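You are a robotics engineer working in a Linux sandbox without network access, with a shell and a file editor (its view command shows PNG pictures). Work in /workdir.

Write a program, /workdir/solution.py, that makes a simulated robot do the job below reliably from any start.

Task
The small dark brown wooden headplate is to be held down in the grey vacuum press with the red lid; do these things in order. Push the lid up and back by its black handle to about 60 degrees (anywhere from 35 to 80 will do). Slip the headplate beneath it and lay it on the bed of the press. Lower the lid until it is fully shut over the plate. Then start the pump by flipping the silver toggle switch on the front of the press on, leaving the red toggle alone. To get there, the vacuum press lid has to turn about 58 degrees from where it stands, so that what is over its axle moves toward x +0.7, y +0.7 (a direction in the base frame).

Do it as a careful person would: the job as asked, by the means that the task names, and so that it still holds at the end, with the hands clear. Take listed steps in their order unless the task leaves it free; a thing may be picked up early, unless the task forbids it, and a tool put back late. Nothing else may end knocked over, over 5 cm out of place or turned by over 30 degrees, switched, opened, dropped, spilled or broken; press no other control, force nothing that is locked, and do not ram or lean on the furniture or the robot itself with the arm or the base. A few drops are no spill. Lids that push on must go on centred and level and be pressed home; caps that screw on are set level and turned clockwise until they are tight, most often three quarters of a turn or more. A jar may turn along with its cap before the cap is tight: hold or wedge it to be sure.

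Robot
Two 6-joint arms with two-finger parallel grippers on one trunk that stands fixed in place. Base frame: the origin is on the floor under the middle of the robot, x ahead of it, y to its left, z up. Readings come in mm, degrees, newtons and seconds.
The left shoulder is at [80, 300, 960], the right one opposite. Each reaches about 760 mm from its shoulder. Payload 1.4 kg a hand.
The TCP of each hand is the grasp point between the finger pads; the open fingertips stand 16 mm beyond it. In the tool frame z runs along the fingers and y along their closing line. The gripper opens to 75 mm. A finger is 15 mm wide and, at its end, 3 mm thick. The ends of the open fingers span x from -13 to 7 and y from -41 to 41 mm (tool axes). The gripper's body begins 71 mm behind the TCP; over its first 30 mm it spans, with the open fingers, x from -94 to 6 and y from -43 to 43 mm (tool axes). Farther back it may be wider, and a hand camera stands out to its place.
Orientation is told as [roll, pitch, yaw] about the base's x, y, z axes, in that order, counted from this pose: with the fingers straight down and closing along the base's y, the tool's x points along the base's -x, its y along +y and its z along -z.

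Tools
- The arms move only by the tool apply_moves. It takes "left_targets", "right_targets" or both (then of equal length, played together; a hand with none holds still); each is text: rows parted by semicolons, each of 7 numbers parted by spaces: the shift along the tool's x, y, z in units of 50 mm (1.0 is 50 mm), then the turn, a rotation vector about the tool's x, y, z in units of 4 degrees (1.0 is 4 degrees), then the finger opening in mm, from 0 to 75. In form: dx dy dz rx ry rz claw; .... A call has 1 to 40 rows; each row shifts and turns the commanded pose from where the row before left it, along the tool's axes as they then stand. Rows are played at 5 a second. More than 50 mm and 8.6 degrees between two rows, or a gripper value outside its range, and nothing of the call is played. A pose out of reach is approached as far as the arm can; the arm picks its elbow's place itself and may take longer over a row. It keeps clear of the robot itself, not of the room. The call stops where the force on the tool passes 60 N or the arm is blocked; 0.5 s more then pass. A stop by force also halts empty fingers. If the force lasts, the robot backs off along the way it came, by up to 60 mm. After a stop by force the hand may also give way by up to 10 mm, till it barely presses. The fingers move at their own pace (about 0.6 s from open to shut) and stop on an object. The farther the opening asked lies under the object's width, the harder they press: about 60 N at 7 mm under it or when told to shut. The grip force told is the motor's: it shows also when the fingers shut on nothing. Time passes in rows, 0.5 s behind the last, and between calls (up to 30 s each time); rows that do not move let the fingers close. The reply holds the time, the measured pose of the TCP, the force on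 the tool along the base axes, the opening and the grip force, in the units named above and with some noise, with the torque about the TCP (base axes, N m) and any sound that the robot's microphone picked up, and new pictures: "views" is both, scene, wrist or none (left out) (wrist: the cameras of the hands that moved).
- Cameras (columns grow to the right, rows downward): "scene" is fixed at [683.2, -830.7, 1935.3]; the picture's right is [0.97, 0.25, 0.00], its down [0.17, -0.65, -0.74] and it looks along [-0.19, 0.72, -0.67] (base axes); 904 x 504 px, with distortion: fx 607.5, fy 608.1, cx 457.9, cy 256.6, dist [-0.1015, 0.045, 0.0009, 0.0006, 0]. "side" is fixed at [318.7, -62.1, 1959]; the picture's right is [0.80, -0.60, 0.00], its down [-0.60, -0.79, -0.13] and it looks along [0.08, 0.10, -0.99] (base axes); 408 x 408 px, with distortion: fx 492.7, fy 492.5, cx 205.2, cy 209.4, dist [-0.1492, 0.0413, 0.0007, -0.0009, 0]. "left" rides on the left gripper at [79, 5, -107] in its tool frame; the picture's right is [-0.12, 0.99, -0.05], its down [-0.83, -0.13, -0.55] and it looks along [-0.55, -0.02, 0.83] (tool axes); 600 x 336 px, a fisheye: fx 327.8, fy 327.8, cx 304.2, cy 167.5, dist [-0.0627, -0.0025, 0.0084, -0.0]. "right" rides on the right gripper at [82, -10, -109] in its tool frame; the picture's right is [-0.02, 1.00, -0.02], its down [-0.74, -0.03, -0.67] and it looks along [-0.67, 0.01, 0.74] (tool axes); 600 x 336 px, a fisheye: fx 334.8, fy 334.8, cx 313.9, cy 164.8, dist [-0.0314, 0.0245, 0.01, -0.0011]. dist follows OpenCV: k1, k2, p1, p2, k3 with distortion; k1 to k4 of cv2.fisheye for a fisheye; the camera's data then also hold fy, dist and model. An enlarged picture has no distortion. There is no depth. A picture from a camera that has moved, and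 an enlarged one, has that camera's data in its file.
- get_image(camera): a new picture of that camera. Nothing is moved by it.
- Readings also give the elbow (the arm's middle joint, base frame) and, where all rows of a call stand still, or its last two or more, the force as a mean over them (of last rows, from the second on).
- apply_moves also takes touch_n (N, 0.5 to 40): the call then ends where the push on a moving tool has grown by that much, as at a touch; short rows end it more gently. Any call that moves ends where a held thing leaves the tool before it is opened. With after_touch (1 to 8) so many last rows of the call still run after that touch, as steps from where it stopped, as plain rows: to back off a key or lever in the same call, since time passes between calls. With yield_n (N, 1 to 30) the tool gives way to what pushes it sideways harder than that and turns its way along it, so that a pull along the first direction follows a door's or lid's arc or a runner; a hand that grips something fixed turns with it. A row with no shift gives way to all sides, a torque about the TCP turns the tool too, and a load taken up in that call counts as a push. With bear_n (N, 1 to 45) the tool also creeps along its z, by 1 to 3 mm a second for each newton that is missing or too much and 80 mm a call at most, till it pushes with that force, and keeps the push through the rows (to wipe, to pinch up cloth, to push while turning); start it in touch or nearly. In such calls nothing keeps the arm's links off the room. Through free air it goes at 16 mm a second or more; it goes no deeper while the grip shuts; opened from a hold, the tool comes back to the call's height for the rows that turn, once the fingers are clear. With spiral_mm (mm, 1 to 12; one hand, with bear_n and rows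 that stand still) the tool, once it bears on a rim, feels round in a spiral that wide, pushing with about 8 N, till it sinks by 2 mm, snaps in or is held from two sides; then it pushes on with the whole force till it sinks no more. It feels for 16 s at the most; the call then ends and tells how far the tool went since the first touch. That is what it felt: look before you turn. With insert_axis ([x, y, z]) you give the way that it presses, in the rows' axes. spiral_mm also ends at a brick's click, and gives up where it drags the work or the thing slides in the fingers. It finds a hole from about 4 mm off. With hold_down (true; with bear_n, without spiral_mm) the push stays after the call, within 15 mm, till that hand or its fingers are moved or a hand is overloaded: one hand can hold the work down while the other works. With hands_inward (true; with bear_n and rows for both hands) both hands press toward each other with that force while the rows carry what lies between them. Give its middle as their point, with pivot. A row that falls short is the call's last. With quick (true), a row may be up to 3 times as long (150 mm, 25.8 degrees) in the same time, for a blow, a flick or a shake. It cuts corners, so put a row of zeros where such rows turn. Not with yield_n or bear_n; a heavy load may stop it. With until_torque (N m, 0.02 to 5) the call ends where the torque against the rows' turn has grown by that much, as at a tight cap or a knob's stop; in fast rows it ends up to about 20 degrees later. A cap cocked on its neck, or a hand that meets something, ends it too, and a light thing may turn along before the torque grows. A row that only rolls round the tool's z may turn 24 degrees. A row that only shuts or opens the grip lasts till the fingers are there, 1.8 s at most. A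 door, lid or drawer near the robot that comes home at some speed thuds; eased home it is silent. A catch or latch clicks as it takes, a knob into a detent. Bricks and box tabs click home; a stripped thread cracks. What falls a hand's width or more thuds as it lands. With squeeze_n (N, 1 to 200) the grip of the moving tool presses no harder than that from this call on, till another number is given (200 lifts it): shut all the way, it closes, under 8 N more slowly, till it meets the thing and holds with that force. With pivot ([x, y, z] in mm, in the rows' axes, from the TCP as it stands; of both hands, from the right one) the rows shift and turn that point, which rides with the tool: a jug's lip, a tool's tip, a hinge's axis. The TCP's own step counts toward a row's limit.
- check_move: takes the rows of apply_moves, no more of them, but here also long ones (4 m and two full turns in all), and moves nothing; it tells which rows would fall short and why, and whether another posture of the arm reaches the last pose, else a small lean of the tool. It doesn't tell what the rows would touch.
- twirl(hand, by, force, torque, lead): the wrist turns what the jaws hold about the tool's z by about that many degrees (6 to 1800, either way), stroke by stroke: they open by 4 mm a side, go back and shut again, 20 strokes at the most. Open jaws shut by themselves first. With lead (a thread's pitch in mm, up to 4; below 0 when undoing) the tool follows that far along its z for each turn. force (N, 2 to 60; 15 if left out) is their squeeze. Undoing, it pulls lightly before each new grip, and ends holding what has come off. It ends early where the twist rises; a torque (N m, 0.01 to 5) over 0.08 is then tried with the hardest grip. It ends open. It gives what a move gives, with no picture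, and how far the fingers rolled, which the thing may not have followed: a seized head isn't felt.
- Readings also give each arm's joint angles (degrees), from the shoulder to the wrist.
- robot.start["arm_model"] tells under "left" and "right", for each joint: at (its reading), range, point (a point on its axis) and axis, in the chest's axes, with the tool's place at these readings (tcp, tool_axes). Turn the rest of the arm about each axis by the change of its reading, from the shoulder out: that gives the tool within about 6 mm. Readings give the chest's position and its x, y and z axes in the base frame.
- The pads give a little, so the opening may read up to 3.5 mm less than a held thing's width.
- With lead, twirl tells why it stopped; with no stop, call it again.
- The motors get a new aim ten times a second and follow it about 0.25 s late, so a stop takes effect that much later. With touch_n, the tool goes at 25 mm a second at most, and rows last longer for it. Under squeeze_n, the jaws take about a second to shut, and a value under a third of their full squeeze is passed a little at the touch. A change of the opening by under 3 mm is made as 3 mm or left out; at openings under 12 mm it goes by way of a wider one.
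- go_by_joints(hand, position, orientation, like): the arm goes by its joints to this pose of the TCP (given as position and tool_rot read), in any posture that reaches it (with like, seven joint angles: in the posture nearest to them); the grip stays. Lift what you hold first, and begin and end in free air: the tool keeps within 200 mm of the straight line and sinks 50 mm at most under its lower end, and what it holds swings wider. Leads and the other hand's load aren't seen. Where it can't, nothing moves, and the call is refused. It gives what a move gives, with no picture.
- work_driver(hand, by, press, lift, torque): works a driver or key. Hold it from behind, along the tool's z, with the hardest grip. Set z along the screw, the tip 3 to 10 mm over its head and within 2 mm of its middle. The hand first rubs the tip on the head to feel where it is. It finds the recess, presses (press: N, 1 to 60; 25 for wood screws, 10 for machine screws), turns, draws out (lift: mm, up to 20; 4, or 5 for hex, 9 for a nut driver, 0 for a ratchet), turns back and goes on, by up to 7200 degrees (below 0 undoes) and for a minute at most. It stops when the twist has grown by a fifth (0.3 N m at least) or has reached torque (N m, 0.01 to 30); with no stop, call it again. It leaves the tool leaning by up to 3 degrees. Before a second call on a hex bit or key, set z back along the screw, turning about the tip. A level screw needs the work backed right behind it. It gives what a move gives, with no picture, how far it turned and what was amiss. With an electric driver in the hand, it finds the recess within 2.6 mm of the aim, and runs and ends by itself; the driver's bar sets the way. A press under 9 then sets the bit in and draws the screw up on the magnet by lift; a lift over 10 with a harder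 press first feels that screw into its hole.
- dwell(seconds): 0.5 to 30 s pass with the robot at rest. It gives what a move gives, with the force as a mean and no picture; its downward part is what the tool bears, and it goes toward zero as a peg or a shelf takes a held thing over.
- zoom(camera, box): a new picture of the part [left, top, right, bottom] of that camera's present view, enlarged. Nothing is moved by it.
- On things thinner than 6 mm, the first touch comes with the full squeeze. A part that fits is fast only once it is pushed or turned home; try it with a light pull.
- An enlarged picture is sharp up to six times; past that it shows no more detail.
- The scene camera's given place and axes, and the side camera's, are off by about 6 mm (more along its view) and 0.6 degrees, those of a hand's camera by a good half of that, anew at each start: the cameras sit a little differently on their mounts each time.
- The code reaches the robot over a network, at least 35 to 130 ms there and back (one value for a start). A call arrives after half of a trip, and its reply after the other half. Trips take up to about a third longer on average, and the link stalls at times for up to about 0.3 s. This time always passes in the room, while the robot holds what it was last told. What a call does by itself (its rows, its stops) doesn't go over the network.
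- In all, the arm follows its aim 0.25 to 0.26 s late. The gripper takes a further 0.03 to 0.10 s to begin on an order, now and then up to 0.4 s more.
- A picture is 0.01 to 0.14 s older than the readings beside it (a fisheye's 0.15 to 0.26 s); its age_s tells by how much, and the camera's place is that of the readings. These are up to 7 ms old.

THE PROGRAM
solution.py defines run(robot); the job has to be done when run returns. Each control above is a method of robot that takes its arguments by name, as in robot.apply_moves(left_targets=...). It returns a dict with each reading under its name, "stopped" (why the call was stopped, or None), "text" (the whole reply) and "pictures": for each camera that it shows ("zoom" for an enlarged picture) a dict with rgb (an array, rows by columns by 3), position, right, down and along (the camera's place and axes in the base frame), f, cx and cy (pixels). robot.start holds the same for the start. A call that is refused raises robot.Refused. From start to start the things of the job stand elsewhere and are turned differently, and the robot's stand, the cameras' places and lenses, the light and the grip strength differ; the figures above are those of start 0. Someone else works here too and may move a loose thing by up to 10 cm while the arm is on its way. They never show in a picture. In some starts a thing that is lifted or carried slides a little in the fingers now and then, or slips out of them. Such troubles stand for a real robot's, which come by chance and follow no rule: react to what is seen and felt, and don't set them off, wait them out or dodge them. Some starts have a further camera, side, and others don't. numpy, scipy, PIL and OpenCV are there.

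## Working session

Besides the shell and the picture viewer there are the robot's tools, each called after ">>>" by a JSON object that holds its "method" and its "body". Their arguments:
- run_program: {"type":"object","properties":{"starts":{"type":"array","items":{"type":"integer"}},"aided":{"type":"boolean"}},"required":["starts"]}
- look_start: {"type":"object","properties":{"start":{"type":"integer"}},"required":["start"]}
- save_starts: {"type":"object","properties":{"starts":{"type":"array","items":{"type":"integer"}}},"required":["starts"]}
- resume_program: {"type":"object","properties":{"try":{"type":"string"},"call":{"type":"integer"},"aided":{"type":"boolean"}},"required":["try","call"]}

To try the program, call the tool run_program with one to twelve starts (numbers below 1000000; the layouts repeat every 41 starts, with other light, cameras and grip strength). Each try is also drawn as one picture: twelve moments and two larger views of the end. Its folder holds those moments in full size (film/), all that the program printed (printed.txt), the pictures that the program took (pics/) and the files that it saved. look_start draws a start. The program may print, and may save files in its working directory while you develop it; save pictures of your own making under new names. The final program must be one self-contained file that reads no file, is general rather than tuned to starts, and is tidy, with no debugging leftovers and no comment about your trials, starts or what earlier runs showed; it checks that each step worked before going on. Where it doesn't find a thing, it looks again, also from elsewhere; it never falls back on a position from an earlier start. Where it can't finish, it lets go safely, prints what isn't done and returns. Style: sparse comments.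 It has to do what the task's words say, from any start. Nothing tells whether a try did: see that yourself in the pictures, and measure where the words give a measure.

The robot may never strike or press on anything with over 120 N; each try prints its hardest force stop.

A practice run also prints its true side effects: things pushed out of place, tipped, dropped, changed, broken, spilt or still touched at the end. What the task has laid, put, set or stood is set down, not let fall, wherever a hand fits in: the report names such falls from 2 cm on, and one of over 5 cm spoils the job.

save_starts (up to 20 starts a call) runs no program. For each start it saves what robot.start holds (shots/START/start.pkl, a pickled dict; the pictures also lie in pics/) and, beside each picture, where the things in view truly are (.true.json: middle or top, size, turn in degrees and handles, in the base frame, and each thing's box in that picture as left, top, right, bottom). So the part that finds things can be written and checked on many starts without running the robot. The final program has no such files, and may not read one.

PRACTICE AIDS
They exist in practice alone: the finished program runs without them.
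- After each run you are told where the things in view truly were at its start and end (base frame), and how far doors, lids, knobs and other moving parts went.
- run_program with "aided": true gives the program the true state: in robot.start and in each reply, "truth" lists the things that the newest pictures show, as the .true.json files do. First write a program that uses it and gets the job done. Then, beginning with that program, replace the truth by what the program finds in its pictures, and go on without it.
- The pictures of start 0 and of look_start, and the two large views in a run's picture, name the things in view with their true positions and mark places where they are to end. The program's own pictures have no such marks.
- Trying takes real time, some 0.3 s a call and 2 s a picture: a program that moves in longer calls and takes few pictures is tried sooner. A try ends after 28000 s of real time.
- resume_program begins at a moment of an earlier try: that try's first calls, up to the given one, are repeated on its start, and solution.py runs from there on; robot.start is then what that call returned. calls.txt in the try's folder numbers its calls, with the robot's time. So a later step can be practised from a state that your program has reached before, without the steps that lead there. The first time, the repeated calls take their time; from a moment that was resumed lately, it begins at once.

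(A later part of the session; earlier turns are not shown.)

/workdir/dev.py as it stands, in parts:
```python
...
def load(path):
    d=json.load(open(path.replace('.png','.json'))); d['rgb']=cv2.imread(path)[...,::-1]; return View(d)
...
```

```bash
cd /workdir && ls runs; cat src/x4.py; for d in runs/00[5-8]*; do echo $d; cut -c1-170 $d/printed.txt | tail -40; done
```

```text
003_start6
003_start7
004_start7
005_start25
006_start1
006_start10
006_start25
006_start27
006_start3
006_start5
007_start10
007_start25
007_start5
008_start25
008_start5
009_start12
def run(robot):
    P=press_truth(robot.start['truth'])
    x=X(robot,'left' if P[1,3]<0 else 'right');h=x.h;c=x.c
    rng=np.random.default_rng(0);L=[]
    def go(path,tag):
        Q=[x.cmd]+list(c.tool(path))
        rows=';'.join(' '.join('%.4f'%v for v in to_step(inv(a)@b)/[50,50,50,4,4,4])+' 75' for a,b in zip(Q,Q[1:]))
        r=robot.apply_moves(**{h+'_targets':rows});x.cmd=Q[-1]
        L.append((tag,path[-1],{k:v for k,v in r.items() if k not in('pictures','truth')}))
    sp=x.space();sg=1 if h=='left' else -1
    q0=np.array([60*sg,10,70,30,0,0.]);q=c.solve(x.cmd)[0]
    path=sp.route(q,q0,45)[1:]
    for i in range(0,len(path),40): go(path[i:i+40],'a')
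    T=x.cmd;q=q0
    r=robot.go_by_joints(hand=h,position=T[:3,3].tolist(),orientation=Rotation.from_matrix(T[:3,:3]@np.diag([-1,1,-1])).as_euler('xyz',degrees=True).tolist(),like=L[-1][2][h+'_joint angles'])
    L.append(('sync',q0,{k:v for k,v in r.items() if k not in('pictures','truth')}))
    for i in range(90):
        size=[15,3,1,1,.4,.4][i%6]
        n=(q0 if size==15 else q)+rng.normal(size=6)*size
        go(sp.trace([q,n],18 if size==15 else 6)[1:][:40],size);q=L[-1][1]
        if i%12==0:
            r=robot.dwell(seconds=1);L.append(('dwell',q,{k:v for k,v in r.items() if k not in('pictures','truth')}))
    for b in (40,30,22,16,12,8,5):
        n=np.array([60*sg,65-b/2,b+13.8,-13.8,0,90.]);path=sp.trace([q,n])[1:]
        for i in range(0,len(path),40): go(path[i:i+40],'ext')
        q=n
    pickle.dump(L,open('log.pkl','wb'))
runs/005_start25
travel 8.0 err [ 0.2 -1.7 -0.4] dq [-0.3  0.3 -0.5  0.5  0.1 -0.4] F [0.9 0.8 1.9] gap 74.9 0.0 lid -0.0 sw -0.0 pl [ -49.3  281.  -107. ] 133 []
 10.6 err [-1.   0.3 -1.2] dq [-0.  -0.1  0.2  0.2 -0.  -0.2] F [-2.3 -1.3  0.6] gap 74.9 0.0 lid -0.0 sw -0.0 pl [ -49.3  281.  -107. ] 133 []
 13.3 err [-1.1  0.2 -1.2] dq [-0.  -0.1  0.2  0.2 -0.1 -0.2] F [-1.4 -0.  -0.5] gap 33.9 0.0 lid -0.0 sw -0.0 pl [ -49.3  281.  -107. ] 133 []
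  settle 14.1 err [-1.   0.3 -3. ] dq [-0.1 -0.   0.4 -0.1 -0.3 -0.3] F [ 1.8 -1.2  1.9] gap 33.9 0.1 lid -0.0 sw -0.0 pl [ -49.3  281.  -107. ] 133 []
  settle 14.9 err [-0.6  0.3 -4.6] dq [ 0.1  0.2  0.6 -0.1  0.  -0.2] F [ 0.4 -1.3 -2.1] gap 33.9 0.0 lid -0.0 sw -0.0 pl [ -49.3  281.  -107. ] 133 []
  settle 15.6 err [-0.6  0.6 -5.6] dq [ 0.3  0.1  0.6 -0.1  0.4  0.1] F [-0.5 -0.3 -2.6] gap 33.9 0.0 lid -0.0 sw -0.0 pl [ -49.3  281.  -107. ] 133 []
  left [ 0.3 -0.9  0.4  0.2 -0.2  0.2]
 16.8 err [-27.8   0.5   5.2] dq [-1.7 -6.5  0.9  7.7 -2.3 -1. ] F [-45.4  -2.3   7. ] gap 33.1 0.1 lid -0.0 sw -0.0 pl [ -49.3  281.  -107. ] 133 []
  settle 17.7 err [-59.7   3.7   4.8] dq [ -3.4 -13.    1.9  17.5  -5.4  -2.3] F [-0.2 -3.   3. ] gap 33.9 0.0 lid -0.0 sw -0.0 pl [ -49.3  281.  -107. ] 133 ['stops so f
  settle 18.9 err [-24.5   1.9  -3.6] dq [-1.3 -4.6  0.4  8.1 -2.  -1.1] F [-38.6  -8.   14.2] gap 33.5 0.0 lid -0.0 sw -0.0 pl [ -49.3  281.  -107. ] 133 ['stops so far:
  settle 20.0 err [-53.4   6.6 -15.3] dq [-2.6 -9.2  1.  18.6 -5.1 -2.6] F [ 0.2 -1.7  2.5] gap 33.9 0.1 lid -0.0 sw -0.0 pl [ -49.3  281.  -107. ] 133 ['stops so far: 2,
  left [  4.3 -21.5 -22.2   6.    2.3   0.2]
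grip 26.8 err [-1.5 -1.2 -3.7] dq [ 0.  -0.2  0.5  0.1  0.6 -0.1] F [-3.1 -1.6  3.2] gap 15.2 22.3 lid -0.0 sw -0.0 pl [ -49.3  281.  -107. ] 133 ['stops so far: 2, the h
arc4 30.1 err [-30.6   2.9 -31.6] dq [-0.9 -3.1  2.6  8.6 -1.3 -1.6] F [-28.4  -3.4   2.8] gap 14.4 20.9 lid -0.0 sw -0.0 pl [ -49.3  281.  -107. ] 133 ['stops so far: 2,
arc8 31.5 err [-33.8   3.3 -43.2] dq [-0.5 -2.1  2.8 10.  -0.2 -2.1] F [-22.   -1.   -0.7] gap 13.3 22.9 lid -0.0 sw -0.0 pl [ -49.3  281.  -107. ] 133 ['stops so far: 2,
arc12 32.9 err [-37.4   3.7 -56.7] dq [-0.  -1.1  3.2 11.4  0.7 -2.5] F [-18.5  -0.8  -4.6] gap 12.5 20.5 lid -0.0 sw -0.0 pl [ -49.3  281.  -107. ] 133 ['stops so far: 2
arc16 34.8 err [-42.    3.1 -67.5] dq [-0.2 -0.4  3.7 12.6  0.7 -2.6] F [-15.6   0.7  -6. ] gap 10.9 23.5 lid 0.7 sw -0.0 pl [ -49.3  281.  -107. ] 133 ['stops so far: 2,
arc20 36.1 err [-47.9   2.9 -71.4] dq [-0.3 -0.7  4.2 13.7  0.8 -2.8] F [-16.3   0.8  -7.1] gap 10.9 23.0 lid 3.1 sw -0.0 pl [ -49.3  281.  -107. ] 133 ['stops so far: 2,
arc24 37.5 err [-53.6   3.4 -71.8] dq [-0.1 -0.7  3.5 16.1  1.2 -3. ] F [-17.5  -0.3  -7.2] gap 10.9 22.8 lid 6.3 sw -0.0 pl [ -49.3  281.  -107. ] 133 ['stops so far: 2,
arc28 38.9 err [-60.    3.8 -71.7] dq [-0.1 -1.4  3.8 17.2  1.5 -3. ] F [-19.5   0.3  -6.9] gap 10.5 22.3 lid 9.6 sw -0.0 pl [ -49.3  281.  -107. ] 133 ['stops so far: 2,
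arc32 40.2 err [-65.7   4.  -64.5] dq [-0.2 -2.4  3.5 18.3  1.3 -3. ] F [-21.   -0.4  -4.3] gap 9.8 22.7 lid 14.5 sw -0.0 pl [ -49.3  281.  -107. ] 133 ['stops so far: 2,
arc36 42.1 err [-69.1   4.3 -50.5] dq [-0.1 -3.5  2.3 18.9  1.4 -2.6] F [-18.4  -1.3   1. ] gap 9.0 22.6 lid 21.1 sw -0.0 pl [ -49.3  281.  -107. ] 133 ['stops so far: 2,
arc40 43.5 err [-65.9   4.2 -25.6] dq [-0.4 -4.7  1.2 16.6  0.5 -2.4] F [-19.1  -0.4   3.4] gap 7.4 20.9 lid 30.7 sw -0.0 pl [ -49.3  281.  -107. ] 133 ['stops so far: 2,
arc44 44.8 err [-38.6   3.8  18.8] dq [-0.5 -5.1 -0.2  6.5 -1.1 -1.3] F [-13.9  -0.8   5.7] gap 7.0 22.6 lid 47.6 sw -0.0 pl [ -49.3  281.  -107. ] 133 ['stops so far: 2,
arc48 46.2 err [-28.    3.9  29.9] dq [-0.4 -4.9  0.3  2.1 -1.5 -0.9] F [-12.2  -0.6   1.7] gap 7.0 23.0 lid 55.4 sw -0.0 pl [ -49.3  281.  -107. ] 133 ['stops so far: 2,
relax 48.7 err [-3.3  0.5  2.7] dq [ 0.  -1.3  1.6 -1.1 -0.  -0. ] F [ 7.1 -2.2  8.1] gap 7.0 22.6 lid 55.1 sw -0.0 pl [ -49.3  281.  -107. ] 133 ['stops so far: 2, the h
open 49.6 err [-1.9 -2.2  3.8] dq [-0.2 -1.3  1.6 -1.5  0.2  0.2] F [ 2.2 -0.4  2.3] gap 22.2 0.1 lid 55.1 sw -0.0 pl [ -49.3  281.  -107. ] 133 ['stops so far: 2, the ha
back 50.8 err [-0.1 -1.6  2.4] dq [ 0.2 -2.   3.1 -2.9  1.   0.8] F [ 0.7  0.2 -4.2] gap 22.2 0.1 lid 55.1 sw -0.0 pl [ -49.3  281.  -107. ] 133 ['stops so far: 2, the ha
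 54.0 err [-0.1 -1.3  2.2] dq [ 0.3 -1.9  3.  -2.8  1.1  0.8] F [ 0.4  0.4 -2.8] gap 74.9 0.1 lid 55.1 sw -0.0 pl [ -49.3  281.  -107. ] 133 ['stops so far: 2, the hardes
travel 63.3 err [ 6.2 -3.3  1.8] dq [-0.3 -0.   0.5 -2.1  0.8  0.2] F [ 2.8 -0.6  1.6] gap 74.9 0.1 lid 55.1 sw -0.0 pl [ -49.3  281.  -107. ] 133 ['stops so far: 2, the 
travel 70.6 err [12.3 -2.7  4.9] dq [-1.3  1.5 -0.1 -4.   0.5 -2. ] F [1.  0.4 1.6] gap 74.9 0.1 lid 55.1 sw -0.0 pl [ -49.3  281.  -107. ] 133 ['stops so far: 2, the har
travel 80.4 err [ 9.5 -2.2  6.3] dq [-0.2 -0.2  0.4 -2.4  2.  -1.6] F [-2.1 -2.8 -1.2] gap 74.9 0.0 lid 55.1 sw -0.0 pl [ -49.3  281.  -107. ] 133 ['stops so far: 2, the 
travel 85.6 err [13.4 -4.3  9.5] dq [-0.6  0.8 -3.1  0.2  1.9 -0.6] F [-5.5 -5.3 -2. ] gap 74.9 0.0 lid 55.1 sw -0.0 pl [ -49.3  281.  -107. ] 133 ['stops so far: 2, the 
runs/006_start1
14
travel 4.6 err [-2.7 -0.6 -7.6] dq [-0.5  0.6  0.3  0.5 -0.6 -0.4] F [-2.7  0.5 -3.6] gap 75.0 0.0 lid -0.0 sw -0.0 pl [  13.   248.8 -107. ] 13 []
travel 8.3 err [-3.8  0.8 -1.3] dq [-0.3 -0.7  0.8  0.2 -0.6 -0. ] F [-1.4 -0.  -1.4] gap 75.0 0.0 lid -0.0 sw -0.0 pl [  13.   248.8 -107. ] 13 []
travel 11.4 err [-0.9  0.2 -0. ] dq [-0.1 -0.2  0.2 -0.  -0.4 -0.1] F [-6.1 -0.5 -3.4] gap 75.0 0.0 lid -0.0 sw -0.0 pl [  13.   248.8 -107. ] 13 []
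travel 16.4 err [-0.1  0.9 -0. ] dq [ 0.1 -0.3  0.4 -0.2  0.  -0.5] F [-7.1  2.4 -7.5] gap 75.0 0.1 lid -0.0 sw -0.0 pl [  13.   248.8 -107. ] 13 []
travel 20.5 err [-1.5  1.8  3.7] dq [ 0.2 -1.5  2.  -1.1  0.   0.2] F [-5.2  3.6 -4.9] gap 75.0 0.1 lid -0.0 sw -0.0 pl [  13.   248.8 -107. ] 13 []
travel 27.8 err [-0.5 -1.3 -2.4] dq [-0.1  0.5 -0.3  0.5  0.1  0.1] F [ 0.9 -3.6  3.6] gap 75.0 0.0 lid -0.0 sw -0.0 pl [  13.   248.8 -107. ] 13 []
travel 35.3 err [-0.3 -1.4 -0.4] dq [-0.1  0.5 -0.6  0.5 -0.   0.3] F [-0.3 -2.3  1.8] gap 75.0 0.1 lid -0.0 sw -0.0 pl [  13.   248.8 -107. ] 13 []
travel 38.4 err [-0.8 -2.4 -1.2] dq [-0.2  0.5 -0.5  0.7  0.4 -0.2] F [-1.6 -0.1 -0.8] gap 75.0 0.1 lid -0.0 sw -0.0 pl [  13.   248.8 -107. ] 13 []
travel 42.1 err [ 1.1 -2.9  1.9] dq [ 0.2  0.3 -0.3 -0.8  0.3 -0. ] F [ 1.  -2.3  0.3] gap 75.0 0.1 lid -0.0 sw -0.0 pl [  13.   248.8 -107. ] 13 []
travel 49.6 err [ 1.8  1.7 -0.9] dq [ 0.2 -0.3  0.7 -0.6  0.5  0.5] F [0.9 2.9 1.8] gap 75.0 0.0 lid -0.0 sw -0.0 pl [  13.   248.8 -107. ] 13 []
travel 56.7 err [-0.9 -3.4  2.3] dq [-0.5  0.7 -0.8  0.  -0.7  0.2] F [-1.2 -5.3  1.5] gap 75.0 0.2 lid -0.0 sw -0.0 pl [  13.   248.8 -107. ] 13 []
travel 65.2 err [ 0.  -1.9 -4.8] dq [-0.6 -0.1  1.2 -0.9 -0.7 -0.4] F [ 0.  -2.8  0.4] gap 75.0 0.0 lid -0.0 sw -0.0 pl [  13.   248.8 -107. ] 13 []
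travel 71.1 err [ 0.  -0.7  1.5] dq [-0.2 -0.7  0.1 -0.5 -0.6 -0.8] F [-0.9 -0.4  2.2] gap 75.0 0.0 lid -0.0 sw -0.0 pl [  13.   248.8 -107. ] 13 []
travel 76.8 err [ 0.7 -2.4 -1.6] dq [-0.4  0.6 -0.4  0.1 -0.5 -0.5] F [ 1.   0.5 -2.5] gap 75.0 0.1 lid -0.0 sw -0.0 pl [  13.   248.8 -107. ] 13 []
78.8 [ 0.5  0.7  1.2  0.1  0.3 -0.3] [-0.2 -0.6  2.9  0.4  0.2 -0.5]
runs/006_start10
14
travel 6.6 err [-0.4 -1.6 -6.6] dq [-0.3  0.5 -0.   0.9 -0.3  0.1] F [-1.5 -1.3 -1.7] gap 74.9 0.0 lid -0.0 sw -0.0 pl [  12.8  253.9 -107. ] -174 []
travel 11.0 err [2.4 0.3 1.6] dq [-0.3  0.1 -0.2 -0.5 -0.3 -0.4] F [ 0.2 -1.9 -1.4] gap 74.9 0.0 lid -0.0 sw -0.0 pl [  12.8  253.9 -107. ] -174 []
travel 14.9 err [-0.9 -0.4  1.3] dq [-0.1 -0.4 -0.2  0.3 -0.3  0.3] F [-0.7 -0.6  0.7] gap 74.9 0.1 lid -0.0 sw -0.0 pl [  12.8  253.9 -107. ] -174 []
travel 21.0 err [-1.5 -1.2 -1.7] dq [-0.1 -0.9  1.  -0.9 -0.6 -0.7] F [-0.4 -2.9 -1.7] gap 74.9 0.0 lid -0.0 sw -0.0 pl [  12.8  253.9 -107. ] -174 []
travel 27.3 err [ 1.1 -0.5 -0.1] dq [-0.   0.4 -0.3  0.2  0.4 -0.1] F [1.2 0.9 0.1] gap 74.9 0.0 lid -0.0 sw -0.0 pl [  12.8  253.9 -107. ] -174 []
travel 34.0 err [ 0.1 -0.1 -0.9] dq [ 0.3  0.4 -0.7  0.8  0.5 -0.2] F [3.5 3.  3.4] gap 74.9 0.0 lid -0.0 sw -0.0 pl [  12.8  253.9 -107. ] -174 []
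travel 39.2 err [1.2 0.2 0.8] dq [ 0.3  0.1 -0.3  0.1  0.7  0.2] F [2.1 1.6 3.9] gap 74.9 0.1 lid -0.0 sw -0.0 pl [  12.8  253.9 -107. ] -174 []
travel 44.0 err [ 1.7 -0.3  3.3] dq [ 0.3 -0.5 -0.4 -0.1  0.8  0.5] F [-0.1  3.3 -0.3] gap 74.9 0.1 lid -0.0 sw -0.0 pl [  12.8  253.9 -107. ] -174 []
travel 49.6 err [ 0.4  1.1 -3.9] dq [ 0.5  0.1  0.5 -0.4  0.7  0.3] F [ 0.9  3.2 -3.8] gap 74.9 0.0 lid -0.0 sw -0.0 pl [  12.8  253.9 -107. ] -174 []
travel 55.5 err [-0.9  3.1  0.4] dq [-0.  -0.5  0.5  0.  -0.4  0.4] F [-2.3  3.  -2.4] gap 74.9 0.1 lid -0.0 sw -0.0 pl [  12.8  253.9 -107. ] -174 []
travel 60.2 err [-3.2 -0.5 -3.1] dq [-0.2 -0.   0.2  0.8  0.4  0.1] F [-3.2  2.4 -2.2] gap 74.9 0.0 lid -0.0 sw -0.0 pl [  12.8  253.9 -107. ] -174 []
travel 66.7 err [ 2.6 -0.  -2.1] dq [ 0.   0.2  0.3 -0.5 -0.3 -0.3] F [-0.4 -1.8 -2.9] gap 74.9 0.1 lid -0.0 sw -0.0 pl [  12.8  253.9 -107. ] -174 []
travel 72.2 err [-3.   0.3  2.6] dq [-0.  -0.4 -0.3  0.7 -0.1 -0.1] F [1.3 0.2 2.9] gap 74.9 0.1 lid -0.0 sw -0.0 pl [  12.8  253.9 -107. ] -174 []
travel 76.1 err [ 1.2  1.5 -2.8] dq [ 0.1 -0.1  0.8 -0.7 -0.2  0.1] F [ 0.5 -1.  -2.8] gap 74.9 0.2 lid -0.0 sw -0.0 pl [  12.8  253.9 -107. ] -174 []
78.2 [ 0.8  0.   2.4 -0.   0.3  0.1] [ 1.4 -0.6  3.   0.1  0.3 -0. ]
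runs/006_start25
14
travel 6.4 err [-0.7 -0.  -3. ] dq [-0.2  0.3  0.3  0.  -0.3 -0.1] F [ 0.5  0.8 -0.9] gap 74.9 0.0 lid -0.0 sw -0.0 pl [ -49.3  281.  -107. ] 133 []
travel 9.5 err [-1.3 -2.3 -1.4] dq [-0.3  0.   0.1  0.3  0.1 -0.8] F [-4.2  0.1 -4.6] gap 74.9 0.0 lid -0.0 sw -0.0 pl [ -49.3  281.  -107. ] 133 []
travel 13.6 err [-0.8  0.8 -1.6] dq [-0.  -0.4  0.8 -0.5 -0.2  0.6] F [-4.5 -1.1 -5.6] gap 74.9 0.1 lid -0.0 sw -0.0 pl [ -49.3  281.  -107. ] 133 []
travel 18.9 err [-4.1 -2.4  0. ] dq [-0.1 -0.6  0.3  0.6  0.1  0.1] F [-1.3 -0.1 -1.7] gap 74.9 0.1 lid -0.0 sw -0.0 pl [ -49.3  281.  -107. ] 133 []
travel 23.6 err [-0.8  2.  -1.5] dq [ 0.4  0.4 -0.5  0.9  0.2  0.6] F [1.4 2.6 4.3] gap 74.9 0.1 lid -0.0 sw -0.0 pl [ -49.3  281.  -107. ] 133 []
travel 27.3 err [2.3 1.9 1.1] dq [-0.2  0.3 -0.5 -0.3 -0.8 -0.1] F [2.2 0.  2.8] gap 74.9 0.1 lid -0.0 sw -0.0 pl [ -49.3  281.  -107. ] 133 []
travel 31.2 err [0.8 1.6 1.8] dq [ 0.1 -0.  -0.8  0.1 -0.7  0.1] F [ 1.4 -0.8  0.7] gap 74.9 0.1 lid -0.0 sw -0.0 pl [ -49.3  281.  -107. ] 133 []
travel 35.3 err [-0.4 -1.2  1.2] dq [ 0.4  0.6 -0.6  0.9  1.   1. ] F [ 1.3 -1.2 -3.4] gap 74.9 0.1 lid -0.0 sw -0.0 pl [ -49.3  281.  -107. ] 133 []
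travel 40.6 err [0.4 1.6 1.7] dq [ 0.1 -0.1 -0.5  0.5 -0.6 -0.5] F [0.1 0.9 2.2] gap 74.9 0.2 lid -0.0 sw -0.0 pl [ -49.3  281.  -107. ] 133 []
travel 47.0 err [-0.4 -2.   2.9] dq [-0.  -0.4 -0.3  0.7  0.3 -0.1] F [ 0.6 -2.1  1.2] gap 74.9 0.0 lid -0.0 sw -0.0 pl [ -49.3  281.  -107. ] 133 []
travel 51.6 err [ 0.4  1.3 -0.6] dq [ 0.5  0.3 -0.  -0.1  0.6 -0.1] F [-0.2  2.8  1.8] gap 74.9 0.1 lid -0.0 sw -0.0 pl [ -49.3  281.  -107. ] 133 []
travel 57.4 err [-0.6  1.5  1. ] dq [ 0.2  0.2 -0.4  0.3 -0.2  0.8] F [-0.6  0.6  0.5] gap 74.9 0.0 lid -0.0 sw -0.0 pl [ -49.3  281.  -107. ] 133 []
travel 67.1 err [-1.3 -0.4 -1.3] dq [0.1 0.1 0.  0.4 0.3 0.1] F [ 0.3  1.8 -0.6] gap 74.9 0.0 lid -0.0 sw -0.0 pl [ -49.3  281.  -107. ] 133 []
travel 69.5 err [-1.7 -0.5  0.4] dq [ 0.1 -0.1 -0.3  0.7  0.6 -0. ] F [ 0.9  0.2 -1. ] gap 74.9 0.0 lid -0.0 sw -0.0 pl [ -49.3  281.  -107. ] 133 []
travel 74.4 err [-0.4  0.2  1.5] dq [ 0.2  0.1 -0.9  1.4  0.6 -0.3] F [0.7 0.1 2. ] gap 74.9 0.0 lid -0.0 sw -0.0 pl [ -49.3  281.  -107. ] 133 []
76.3 [ 0.9  1.  -0.8  0.7 -0.2  0.1] [ 0.9  1.  -0.9  0.6 -0.1  0. ]
runs/006_start27
14
travel 4.8 err [-0.2 -1.6 -6.1] dq [-0.1  0.4  0.8 -0.5  0.4  0.5] F [-1.7 -0.2 -4.6] gap 74.9 0.2 lid -0.0 sw -0.0 pl [ 103.1  277.8 -107. ] -37 []
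travel 8.4 err [-2.9  0.6 -2.3] dq [ 0.2 -0.1  0.2  0.6  0.4  0.3] F [-2.7  2.1 -3.5] gap 74.9 0.1 lid -0.0 sw -0.0 pl [ 103.1  277.8 -107. ] -37 []
travel 15.9 err [ 0.9 -0.6  0.9] dq [-0.6  0.2 -0.5  0.3 -0.8 -0.7] F [2.  0.4 1.8] gap 74.9 0.0 lid -0.0 sw -0.0 pl [ 103.1  277.8 -107. ] -37 []
travel 19.3 err [-2.1 -4.1  0.9] dq [-0.4 -0.3 -0.   0.8  0.2 -0.1] F [-0.9 -2.1  0.3] gap 74.9 0.0 lid -0.0 sw -0.0 pl [ 103.1  277.8 -107. ] -37 []
travel 22.5 err [-1.4  1.4  0.6] dq [ 0.2 -0.2 -0.3  0.5 -0.3  0.7] F [0.1 1.6 2. ] gap 74.9 0.1 lid -0.0 sw -0.0 pl [ 103.1  277.8 -107. ] -37 []
travel 26.2 err [-0.7 -0.9 -3.6] dq [-0.2 -0.2  0.6 -0.3 -0.7  0.5] F [-1.9 -3.4 -2.3] gap 74.9 0.0 lid -0.0 sw -0.0 pl [ 103.1  277.8 -107. ] -37 []
travel 30.4 err [ 1.8 -0.5  6.4] dq [-0.2 -0.5 -0.8  0.1  0.3 -0.1] F [ 0.2 -0.6  1.6] gap 74.9 0.1 lid -0.0 sw -0.0 pl [ 103.1  277.8 -107. ] -37 []
travel 34.9 err [-2.1 -2.6 -1.8] dq [-0.2 -0.6  0.8 -0.4 -0.4  0.3] F [-2.7 -3.8 -1.1] gap 74.9 0.0 lid -0.0 sw -0.0 pl [ 103.1  277.8 -107. ] -37 []
travel 40.8 err [-1.2 -1.5 -1.1] dq [ 0.  -0.1  0.3  0.2  0.1 -0.5] F [0.1 0.4 0.2] gap 74.9 0.0 lid -0.0 sw -0.0 pl [ 103.1  277.8 -107. ] -37 []
travel 47.0 err [2.  0.5 1. ] dq [ 0.   0.3 -0.3 -0.4 -0.  -0.4] F [ 0.4 -0.2 -0.6] gap 74.9 0.0 lid -0.0 sw -0.0 pl [ 103.1  277.8 -107. ] -37 []
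travel 52.5 err [-0.8  0.3  3.7] dq [ 0.2 -0.3 -0.7  0.7  0.3  0.5] F [-0.8 -0.3  2.1] gap 74.9 0.0 lid -0.0 sw -0.0 pl [ 103.1  277.8 -107. ] -37 []
travel 57.0 err [ 1.9 -0.4  0.2] dq [-0.3  0.5 -0.4 -0.2 -0.3  0.2] F [2.7 0.4 2.4] gap 74.9 0.1 lid -0.0 sw -0.0 pl [ 103.1  277.8 -107. ] -37 []
travel 61.6 err [ 1.2 -1.5  1.9] dq [-0.5 -0.4 -0.1 -0.1 -0.5 -0.2] F [ 0.6 -1.   3.3] gap 74.9 0.0 lid -0.0 sw -0.0 pl [ 103.1  277.8 -107. ] -37 []
travel 67.1 err [ 1.  -3.4 -4.5] dq [-0.4  0.3  0.4 -0.1 -0.1 -0.5] F [ 0.3 -1.7 -3.8] gap 74.9 0.1 lid -0.0 sw -0.0 pl [ 103.1  277.8 -107. ] -37 []
68.9 [ 1.5 -4.4  1.7  0.6  0.2 -0.4] [ 0.3 -5.4  1.8  0.7  0.  -0.4]
runs/006_start3
14
travel 4.8 err [-0.2  0.1 -5. ] dq [-0.2  0.2  0.8 -0.3 -0.5  0.3] F [-0.7  0.9 -2.5] gap 75.1 0.1 lid -0.0 sw -0.0 pl [  52.4  269.  -107. ] -40 []
travel 10.0 err [0.2 0.8 1. ] dq [ 0.3 -0.6  0.8 -0.7  0.6  0.4] F [-0.5  2.9 -4. ] gap 75.1 0.2 lid -0.0 sw -0.0 pl [  52.4  269.  -107. ] -40 []
travel 14.8 err [ 0.3 -0.5  4. ] dq [ 0.2 -0.7 -0.1 -0.3  0.4 -0.2] F [-0.1  1.1  0.5] gap 75.1 0.1 lid -0.0 sw -0.0 pl [  52.4  269.  -107. ] -40 []
travel 18.6 err [-1.8  0.5  5.9] dq [-0.  -0.7 -0.3  0.6  0.4  0. ] F [ 0.3  5.  -0.5] gap 75.1 0.0 lid -0.0 sw -0.0 pl [  52.4  269.  -107. ] -40 []
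travel 24.2 err [-0.4 -1.3 -1.2] dq [-0.2  0.4 -0.2  0.1 -0.2 -0.2] F [-0.4 -3.   2.1] gap 75.1 0.0 lid -0.0 sw -0.0 pl [  52.4  269.  -107. ] -40 []
travel 27.6 err [ 3.1 -2.   0.9] dq [ 0.3  0.1  0.1 -0.7 -0.3  0.4] F [ 1.2 -3.4  1.7] gap 75.1 0.1 lid -0.0 sw -0.0 pl [  52.4  269.  -107. ] -40 []
travel 32.4 err [-1.9 -1.1 -1.1] dq [-0.3  0.3 -0.4  0.6  0.  -0. ] F [-1.1 -3.1  2.9] gap 75.1 0.1 lid -0.0 sw -0.0 pl [  52.4  269.  -107. ] -40 []
travel 36.6 err [-1.5 -0.1  3.2] dq [-0.1 -0.5 -0.3  0.4  0.  -0.3] F [-2.6  1.8 -0.1] gap 75.1 0.0 lid -0.0 sw -0.0 pl [  52.4  269.  -107. ] -40 []
travel 40.2 err [-0.8 -1.3 -4.3] dq [-0.1  0.3  0.6 -0.5 -0.  -0.5] F [-1.   0.3 -2.7] gap 75.1 0.0 lid -0.0 sw -0.0 pl [  52.4  269.  -107. ] -40 []
travel 45.4 err [-0.6  0.2 -7.8] dq [-0.1  0.2  0.9 -0.2 -0.3 -0.4] F [-1.8 -0.4 -2.5] gap 75.1 0.1 lid -0.0 sw -0.0 pl [  52.4  269.  -107. ] -40 []
travel 50.4 err [-0.2 -0.4 -1.1] dq [-0.2  0.1  0.   0.1 -0.4  0.1] F [ 2.3 -2.   1.8] gap 75.1 0.1 lid -0.0 sw -0.0 pl [  52.4  269.  -107. ] -40 []
travel 60.2 err [-0.   1.2 -0.8] dq [ 0.1 -0.6  0.3  0.1  0.6 -0.5] F [ 2.   4.1 -2.4] gap 75.1 0.0 lid -0.0 sw -0.0 pl [  52.4  269.  -107. ] -40 []
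travel 61.0 err [-0.3  1.  -0.8] dq [ 0.1 -0.5  0.2  0.2  0.6 -0.5] F [ 1.4  3.5 -1.2] gap 75.1 0.0 lid -0.0 sw -0.0 pl [  52.4  269.  -107. ] -40 []
travel 65.2 err [ 0.7  2.1 -1.2] dq [ 0.3 -0.6  0.6 -0.3  0.8  0.6] F [ 2.5  3.8 -0.1] gap 75.1 0.1 lid -0.0 sw -0.0 pl [  52.4  269.  -107. ] -40 []
travel 73.0 err [-1.   0.1 -0.1] dq [-0.2 -0.3  0.4 -0.3 -0.3 -0.4] F [-3.1  5.7 -7.4] gap 75.1 0.1 lid -0.0 sw -0.0 pl [  52.4  269.  -107. ] -40 []
75.0 [-0.5  0.4 -1.1 -0.1  0.3 -0.4] [-0.8 -0.2 -0.5 -0.1  0.2 -0.4]
runs/006_start5
14
travel 4.8 err [-1.5 -3.  -1.2] dq [-0.3  0.4 -0.2 -0.1  0.4  0.3] F [-0.5 -1.5  1.7] gap 74.9 0.0 lid -0.0 sw -0.0 pl [  41.2  295.8 -107. ] -141 []
travel 8.1 err [ 2.  -2.4  0. ] dq [ 0.3  0.4 -0.4 -0.5 -0.3 -0.1] F [-0.3 -4.   2. ] gap 74.9 0.0 lid -0.0 sw -0.0 pl [  41.2  295.8 -107. ] -141 []
travel 12.8 err [-0.5 -1.8 -0.7] dq [ 0.1  0.4 -0.2  0.   0.3 -0.1] F [ 0.8 -0.9  0.2] gap 74.9 0.1 lid -0.0 sw -0.0 pl [  41.2  295.8 -107. ] -141 []
travel 17.5 err [-0.3  0.5  1.4] dq [ 0.1 -0.5 -0.2  0.3  0.5  0.1] F [3.2 1.8 1.2] gap 74.9 0.1 lid -0.0 sw -0.0 pl [  41.2  295.8 -107. ] -141 []
travel 27.4 err [-0.4 -0.8 -2.6] dq [-0.2 -0.   0.5 -0.4 -0.2 -0.3] F [-1.7  0.8 -3.9] gap 74.9 0.1 lid -0.0 sw -0.0 pl [  41.2  295.8 -107. ] -141 []
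travel 29.2 err [-0.6 -0.9  1.1] dq [-0.3 -0.4  0.4 -0.8 -0.3 -0.3] F [-1.1 -0.5 -0.7] gap 74.9 0.2 lid -0.0 sw -0.0 pl [  41.2  295.8 -107. ] -141 []
travel 35.3 err [ 0.1 -0.5 -1. ] dq [-0.1 -0.3  0.6 -0.5 -0.1  0.1] F [-1.8 -0.1 -1.9] gap 74.9 0.0 lid -0.0 sw -0.0 pl [  41.2  295.8 -107. ] -141 []
travel 39.8 err [-3.6  0.4 -2.4] dq [-0.2 -0.5  0.9  0.1 -0.   0.1] F [ 1.7 -0.4  2. ] gap 74.9 0.0 lid -0.0 sw -0.0 pl [  41.2  295.8 -107. ] -141 []
travel 43.1 err [ 2.2 -1.  -1.2] dq [-0.2  0.6 -0.3 -0.1 -0.3 -0.2] F [-1.3 -2.5 -2.9] gap 74.9 0.0 lid -0.0 sw -0.0 pl [  41.2  295.8 -107. ] -141 []
travel 49.5 err [-0.1  0.3 -3.5] dq [ 0.2 -0.1  0.6  0.1  0.3  0.1] F [0.8 1.6 0.9] gap 74.9 0.1 lid -0.0 sw -0.0 pl [  41.2  295.8 -107. ] -141 []
travel 52.6 err [ 0.  -0.4  3.9] dq [ 0.2 -0.3 -0.2 -0.3  0.5  0.2] F [-0.8  1.6 -0.4] gap 74.9 0.0 lid -0.0 sw -0.0 pl [  41.2  295.8 -107. ] -141 []
travel 59.7 err [ 0.9 -0.4 -1.8] dq [-0.2  0.1 -0.   0.2 -0.7 -0. ] F [ 0.4 -0.6 -0.4] gap 74.9 0.0 lid -0.0 sw -0.0 pl [  41.2  295.8 -107. ] -141 []
travel 64.4 err [ 0.7 -0.2 -0.9] dq [-0.2  0.1 -0.  -0.2 -0.3 -0.2] F [ 1.8 -1.3 -0.3] gap 74.9 0.0 lid -0.0 sw -0.0 pl [  41.2  295.8 -107. ] -141 []
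travel 68.8 err [-2.5 -1.3 -1.7] dq [-0.2 -0.3  0.5 -0.2 -0.4  0.1] F [-1.4 -3.2 -0.6] gap 74.9 0.0 lid -0.0 sw -0.0 pl [  41.2  295.8 -107. ] -141 []
travel 78.7 err [-1.7  0.7  1.1] dq [ 0.2 -1.   1.1 -0.8  0.2 -0.5] F [-4.7  2.  -4.5] gap 74.9 0.1 lid -0.0 sw -0.0 pl [  41.2  295.8 -107. ] -141 []
travel 82.6 err [-0.8  0.6  1.1] dq [-0.  -0.7  0.7 -0.5  0.2 -0.3] F [ 0.5  1.4 -0.2] gap 74.9 0.0 lid -0.0 sw -0.0 pl [  41.2  295.8 -107. ] -141 []
84.6 [ 0.6 -0.3 -1.3 -0.4 -0.3 -0.3] [ 0.2 -0.4 -1.4 -0.4 -0.4 -0.4]
runs/007_start10
Traceback (most recent call last):
  File "solution.py", line 470, in run
    pickle.dump((c,L),open('log.pkl','wb'))
    ~~~~~~~~~~~^^^^^^^^^^^^^^^^^^^^^^^^^^^^
_pickle.PicklingError: Can't pickle <class '<run_path>.Chain'>: import of module '<run_path>' failed
runs/007_start25
Traceback (most recent call last):
  File "solution.py", line 470, in run
    pickle.dump((c,L),open('log.pkl','wb'))
    ~~~~~~~~~~~^^^^^^^^^^^^^^^^^^^^^^^^^^^^
_pickle.PicklingError: Can't pickle <class '<run_path>.Chain'>: import of module '<run_path>' failed
runs/007_start5
Traceback (most recent call last):
  File "solution.py", line 470, in run
    pickle.dump((c,L),open('log.pkl','wb'))
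    ~~~~~~~~~~~^^^^^^^^^^^^^^^^^^^^^^^^^^^^
_pickle.PicklingError: Can't pickle <class '<run_path>.Chain'>: import of module '<run_path>' failed
runs/008_start25
runs/008_start5
```

```bash
cd /workdir && cat mont.py; python - <<'E'
import cv2,numpy as np
d='runs/009_start12/'
ims=[cv2.resize(cv2.imread(d+'f%03d.jpg'%n),(900,504)) for n in (37,38,39,40)]
cv2.imwrite('v/a.png',np.vstack([np.hstack(ims[:2]),np.hstack(ims[2:])]))
E
ls runs/009_start12/film runs/009_start12/pics | head -30; python -c "
import json,glob
for f in sorted(glob.glob('shots/12/pics/*scene*.true.json')):
    for t in json.load(open(f)):
        if 'switch' in t['name'] or 'lid' in t['name'] or 'vent' in t['name']: print(t)
"
```

```text
import cv2,numpy as np,sys
def mont(ims,cols,out,w=None,labels=None):
    ims=[cv2.imread(i) if isinstance(i,str) else i for i in ims]
    if w is None: w=max(i.shape[1] for i in ims)
    ims=[cv2.resize(i,(w,int(i.shape[0]*w/i.shape[1])),interpolation=cv2.INTER_AREA if w<i.shape[1] else cv2.INTER_CUBIC) for i in ims]
    h=max(i.shape[0] for i in ims)
    rows=(len(ims)+cols-1)//cols
    M=np.zeros((rows*h,cols*w,3),np.uint8)
    for k,i in enumerate(ims):
        i=i.copy()
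        if labels: cv2.putText(i,str(labels[k]),(4,18),0,0.6,(0,255,255),2)
        M[k//cols*h:k//cols*h+i.shape[0],k%cols*w:k%cols*w+w]=i
    cv2.imwrite(out,M)
runs/009_start12/film:
00_0s.png
01_31s.png
02_54s.png
03_79s.png
04_103s.png
05_146s.png
06_199s.png
07_254s.png
08_319s.png
09_373s.png
10_465s.png
11_550s.png

runs/009_start12/pics:
000_left.json
000_left.png
000_right.json
000_right.png
000_scene.json
000_scene.png
000_side.json
000_side.png
001_zoom.json
001_zoom.png
002_zoom.json
002_zoom.png
010_right.json
010_right.png
014_right.jsonTraceback (most recent call last):
  File "<string>", line 5, in <module>
    if 'switch' in t['name'] or 'lid' in t['name'] or 'vent' in t['name']: print(t)
                   ~^^^^^^^^
TypeError: string indices must be integers, not 'str'
```

View /workdir/v/a.png

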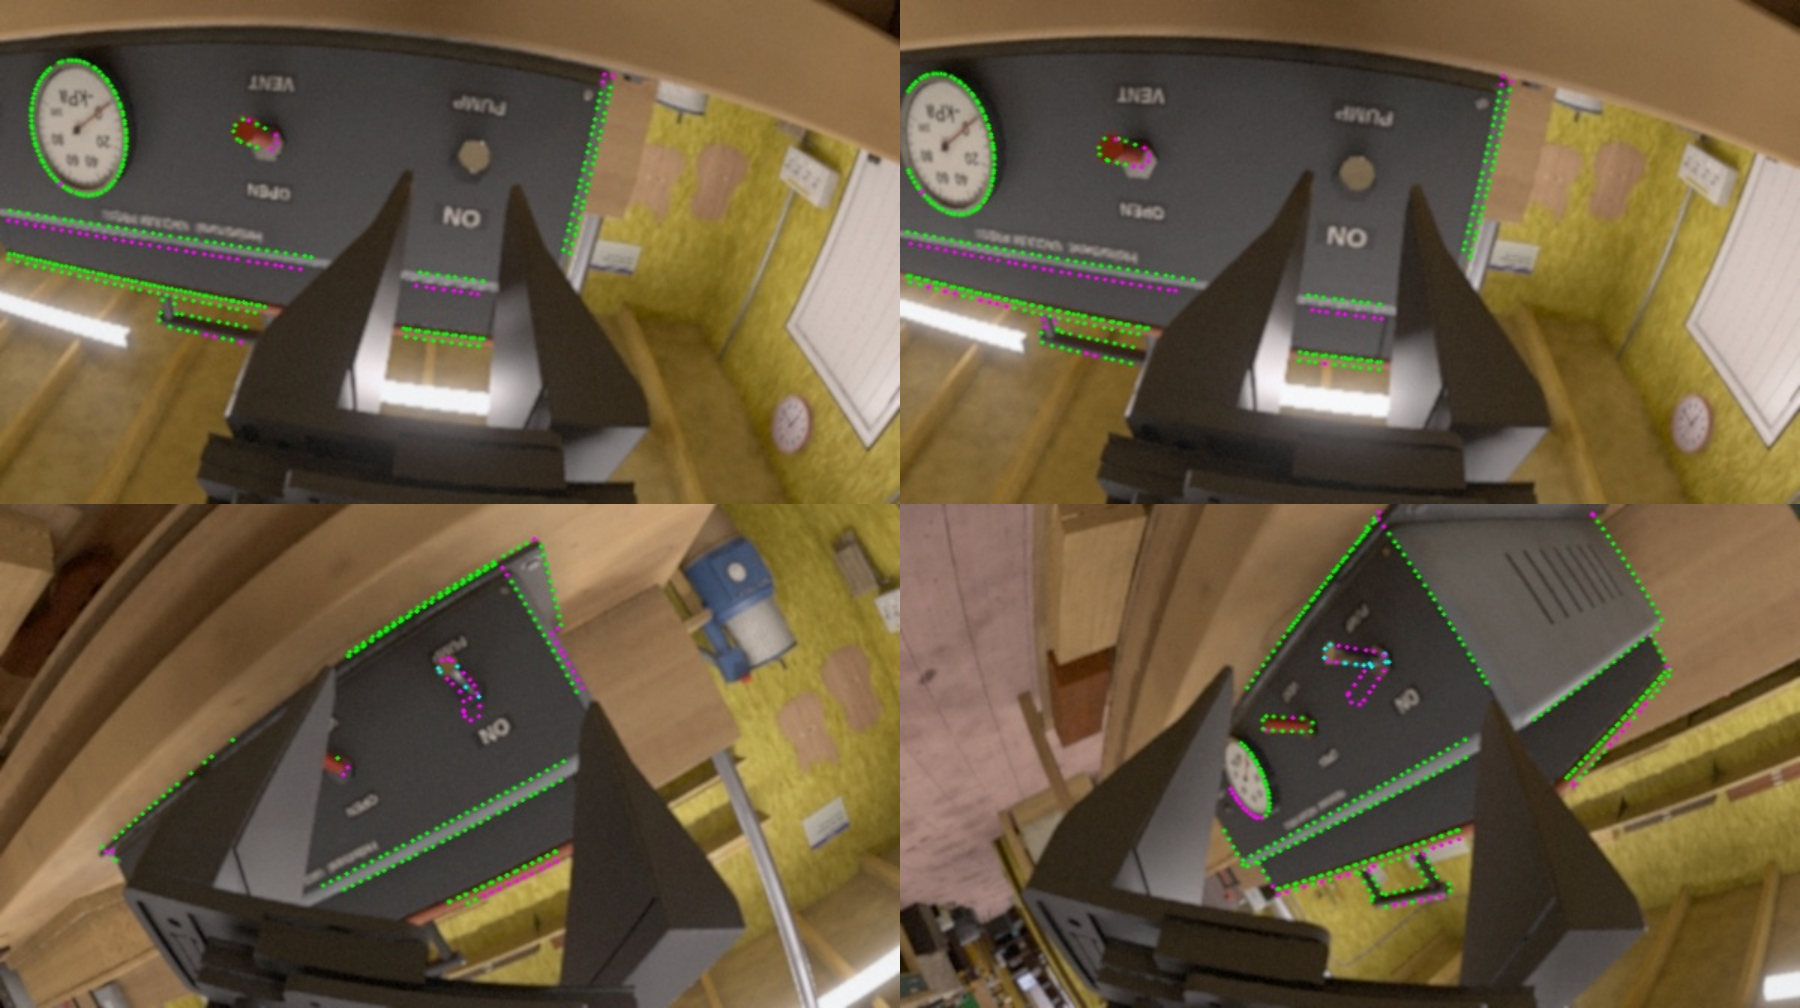

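```bash
cd /workdir && cat dev.py off.py t18.py build.py; cat t16.py t17.py | head -70
```

```text
import sys,json,pickle,glob
sys.path.insert(0,'src')
from a_geom import *
from tab import truth
from mont import mont
np.set_printoptions(precision=1,suppress=True,linewidth=170)
def load(path):
    d=json.load(open(path.replace('.png','.json'))); d['rgb']=cv2.imread(path)[...,::-1]; return View(d)
def press_truth(T):
    if not isinstance(T,dict): T={t['name']:t for t in T}
    L=T['vacuum press lid'];B=T['vacuum press bed'];S=T['vacuum press pump switch'];V=T['vacuum press vent valve']
    A=np.array([[0,0,0],[-100,0,68],[124,0,28],[-132,130,-62],[-132,50,-62],[-153.75,130,-72.1],[-153.75,50,-72.1]],float)
    X=np.array([B['top'],L['handles'][0],L['pivot'],S['pivot'],V['pivot'],S['handles'][0],V['handles'][0]],float)
    a=A-A.mean(0);x=X-X.mean(0)
    yaw=np.degrees(np.arctan2((a[:,0]*x[:,1]-a[:,1]*x[:,0]).sum(),(a[:,:2]*x[:,:2]).sum()))
    R=turn(2,yaw); return frame(R,X.mean(0)-R@A.mean(0))
def plate_truth(T):
    if not isinstance(T,dict): T={t['name']:t for t in T}
    P=T['walnut headplate']; return frame(turn(2,P['yaw']),P['centre'])
def ortho(view,T,origin,e1,e2,r1,r2,s,grid=50):
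    a=np.arange(r1[0],r1[1],1/s);b=np.arange(r2[0],r2[1],1/s)
    P=np.array(origin,float)+a[None,:,None]*np.array(e1)+b[:,None,None]*np.array(e2)
    px=view.pixels(carry(inv(view.pose)@T,P.reshape(-1,3))).reshape(len(b),len(a),2).astype(np.float32)
    im=cv2.remap(view.rgb[...,::-1].copy(),px[...,0],px[...,1],cv2.INTER_LINEAR)
    if grid:
      o=im.copy()
      for g in range(int(np.ceil(r1[0]/grid))*grid,int(r1[1]),grid):
        x=int(round((g-r1[0])*s));cv2.line(o,(x,0),(x,len(b)),(255,255,0),1);cv2.putText(o,str(g),(x+2,10),0,0.35,(255,255,255),1);cv2.putText(im,str(g),(x+2,10),0,0.35,(255,255,255),1)
      for g in range(int(np.ceil(r2[0]/grid))*grid,int(r2[1]),grid):
        y=int(round((g-r2[0])*s));cv2.line(o,(0,y),(len(a),y),(255,255,0),1);cv2.putText(o,str(g),(2,y-2),0,0.35,(255,255,255),1);cv2.putText(im,str(g),(2,y-2),0,0.35,(255,255,255),1)
      im=cv2.addWeighted(im,0.65,o,0.35,0)
    return im
def draw_box(im,view,T,lo,hi,col=(0,255,0),s=1):
    lo=np.array(lo,float);hi=np.array(hi,float)
    for ax in range(3):
        i,j=(ax+1)%3,(ax+2)%3
        for a in (lo,hi):
            for b in (lo,hi):
                P=np.zeros((25,3));P[:,ax]=np.linspace(lo[ax],hi[ax],25);P[:,i]=a[i];P[:,j]=b[j]
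                Pc=carry(inv(view.pose)@T,P)
                px=(view.pixels(Pc)+.5)*s-.5
                ok=Pc[:,2]>(0.1 if view.fisheye else 0.62)*np.hypot(Pc[:,0],Pc[:,1])
                if ok.sum()>1: cv2.polylines(im,[(px[ok]*16).astype(np.int32)],False,col,1,cv2.LINE_AA,4)
def bgr(v,s=1,gamma=1):
    im=cv2.resize(v.rgb[...,::-1],None,fx=s,fy=s,interpolation=cv2.INTER_CUBIC)
    return (255*(im/255.)**gamma).astype(np.uint8)
def meas(r,h): return frame(Rotation.from_euler('xyz',r[h+'_tool_rot'],degrees=True).as_matrix()@np.diag([-1,1,-1]),r[h+'_position'])
def start(s): return pickle.load(open(f'shots/{s}/start.pkl','rb'))
from dev import *
import time
class Fake:
    def __init__(s,n): s.start=start(n)
def offline(n,Cell):
    c=Cell(Fake(n));T=truth(n);c.survey.guess=press_truth(T);c.plate=inv(c.survey.guess)@plate_truth(T);c.plate[2,3]=-107;return c
from off import *
from h_plan import *
LID={4:38,8:40,20:46,23:50,24:50}
for s in map(int,sys.argv[1:]):
    c=offline(s,Cell);o=[s];c.lid=LID.get(s,53)
    for i in range(4):
        t=time.time();m=plan_plate(c)
        if m is None: o+=['NONE'];break
        o+=['|',round(m.cost,1),m.arm.hand[0],'slide' if m.sliding else 'lean %.0f'%np.degrees(np.arccos(-m.grip[2,2])),'t%.1f'%(time.time()-t)]
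        if m.goal is None: o+=[(plan_laying(c,m.arm,m.grip)[1]@inv(m.grip))[:3,3].round()];break
        o+=[(m.goal-c.plate)[:2,3].round(),round(heading(inv(c.plate)@m.goal))];c.plate=m.goal
    print(*o,flush=True)
import sys,re
out=[]
for f in sys.argv[1:]:
    t=''.join(l for l in open('src/'+f+'.py') if not l.rstrip().endswith('# build'))
    out.append(t.strip('\n')+'\n')
open('solution.py','w').write('\n\n'.join(out))
from t15 import *
ims=[]
for s,cam in((15,'scene'),(15,'side'),(19,'scene'),(19,'side'),(22,'scene'),(11,'scene'),(4,'scene'),(16,'side')):
    st=start(s);T=truth(s);P=press_truth(T);L=plate_truth(T);v=View(st['pictures'][cam]);hide_arms(v,st)
    im=bgr(v,2);cv2.drawContours(im,[c*2 for c in cv2.findContours(v.hidden,cv2.RETR_LIST,cv2.CHAIN_APPROX_SIMPLE)[0]],-1,(255,0,0));draw_box(im,v,L,-PLATE_HALF,PLATE_HALF,s=2)
    p=v.pixels(carry(inv(v.pose),L[:3,3]))*2
    ims.append(cv2.getRectSubPix(im,(320,280),tuple(map(float,p))))
mont(ims,4,'v/a.png')
from off import *
from h_plan import *
for s in map(int,sys.argv[1:]):
    c=offline(s,Cell);o=[s];t=time.time()
    def best(H,a,ends):
        for end in ends:
            ks=[k for k in (H(c).plan(arm,a,end) for arm in c.arms) if k]
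            if ks: return min(ks,key=lambda k:k.cost)
    k=best(HandlePinch,0,(60,54,48,44,41,38,35,32,28,24,20));a=k.angles[1];o+=[k.arm.hand[0],a]
    k=best(HandlePush,a,[e for e in (58,54,50,46,44,42,40,38,36,34) if e>a+3])
    if k:
        o+=['push',k.arm.hand[0],k.angles[1],round(k.cost,1),np.array(k.twists).astype(int).ravel()];b=k.angles[1]
        k=best(EdgePress,a-5,[b]);o+=['edge',k and (k.arm.hand[0],round(float(k.cost),1))]
    else: b=a
    o+=[round(time.time()-t,1)]
    for lid in sorted({max(a,38),b}):
      c.lid=lid;o+=['|',lid];R=[];t=time.time()
      for arm in c.arms:
        lay=[plan_laying(c,arm,g) for g in GRIPS];gc=GRIP_COSTS+[l[0] for l in lay]
        for kind,(pl,pc) in(('direct',(c.plate[None],[0])),('slide',slide_goals(c.plate))):
            cost,p,g=plan_taking(c,arm,pl,pc,gc)
            if p is None: continue
            n=np.abs(GRIPS-g).sum((1,2)).argmin();f=(lay[n][1]@inv(g))
            if kind=='slide': cost+=5+min(plan_sliding(c,A,c.plate,p)[0] for A in c.arms)/3
            R.append((round(float(cost),1),arm.hand[0],kind,n//16*16-48,n%16*8-40,f[:3,3].round().astype(int)))
      o+=list(min(R,key=lambda r:r[0])) if R else ['NONE']
    print(*o,round(time.time()-t,1),flush=True)
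```

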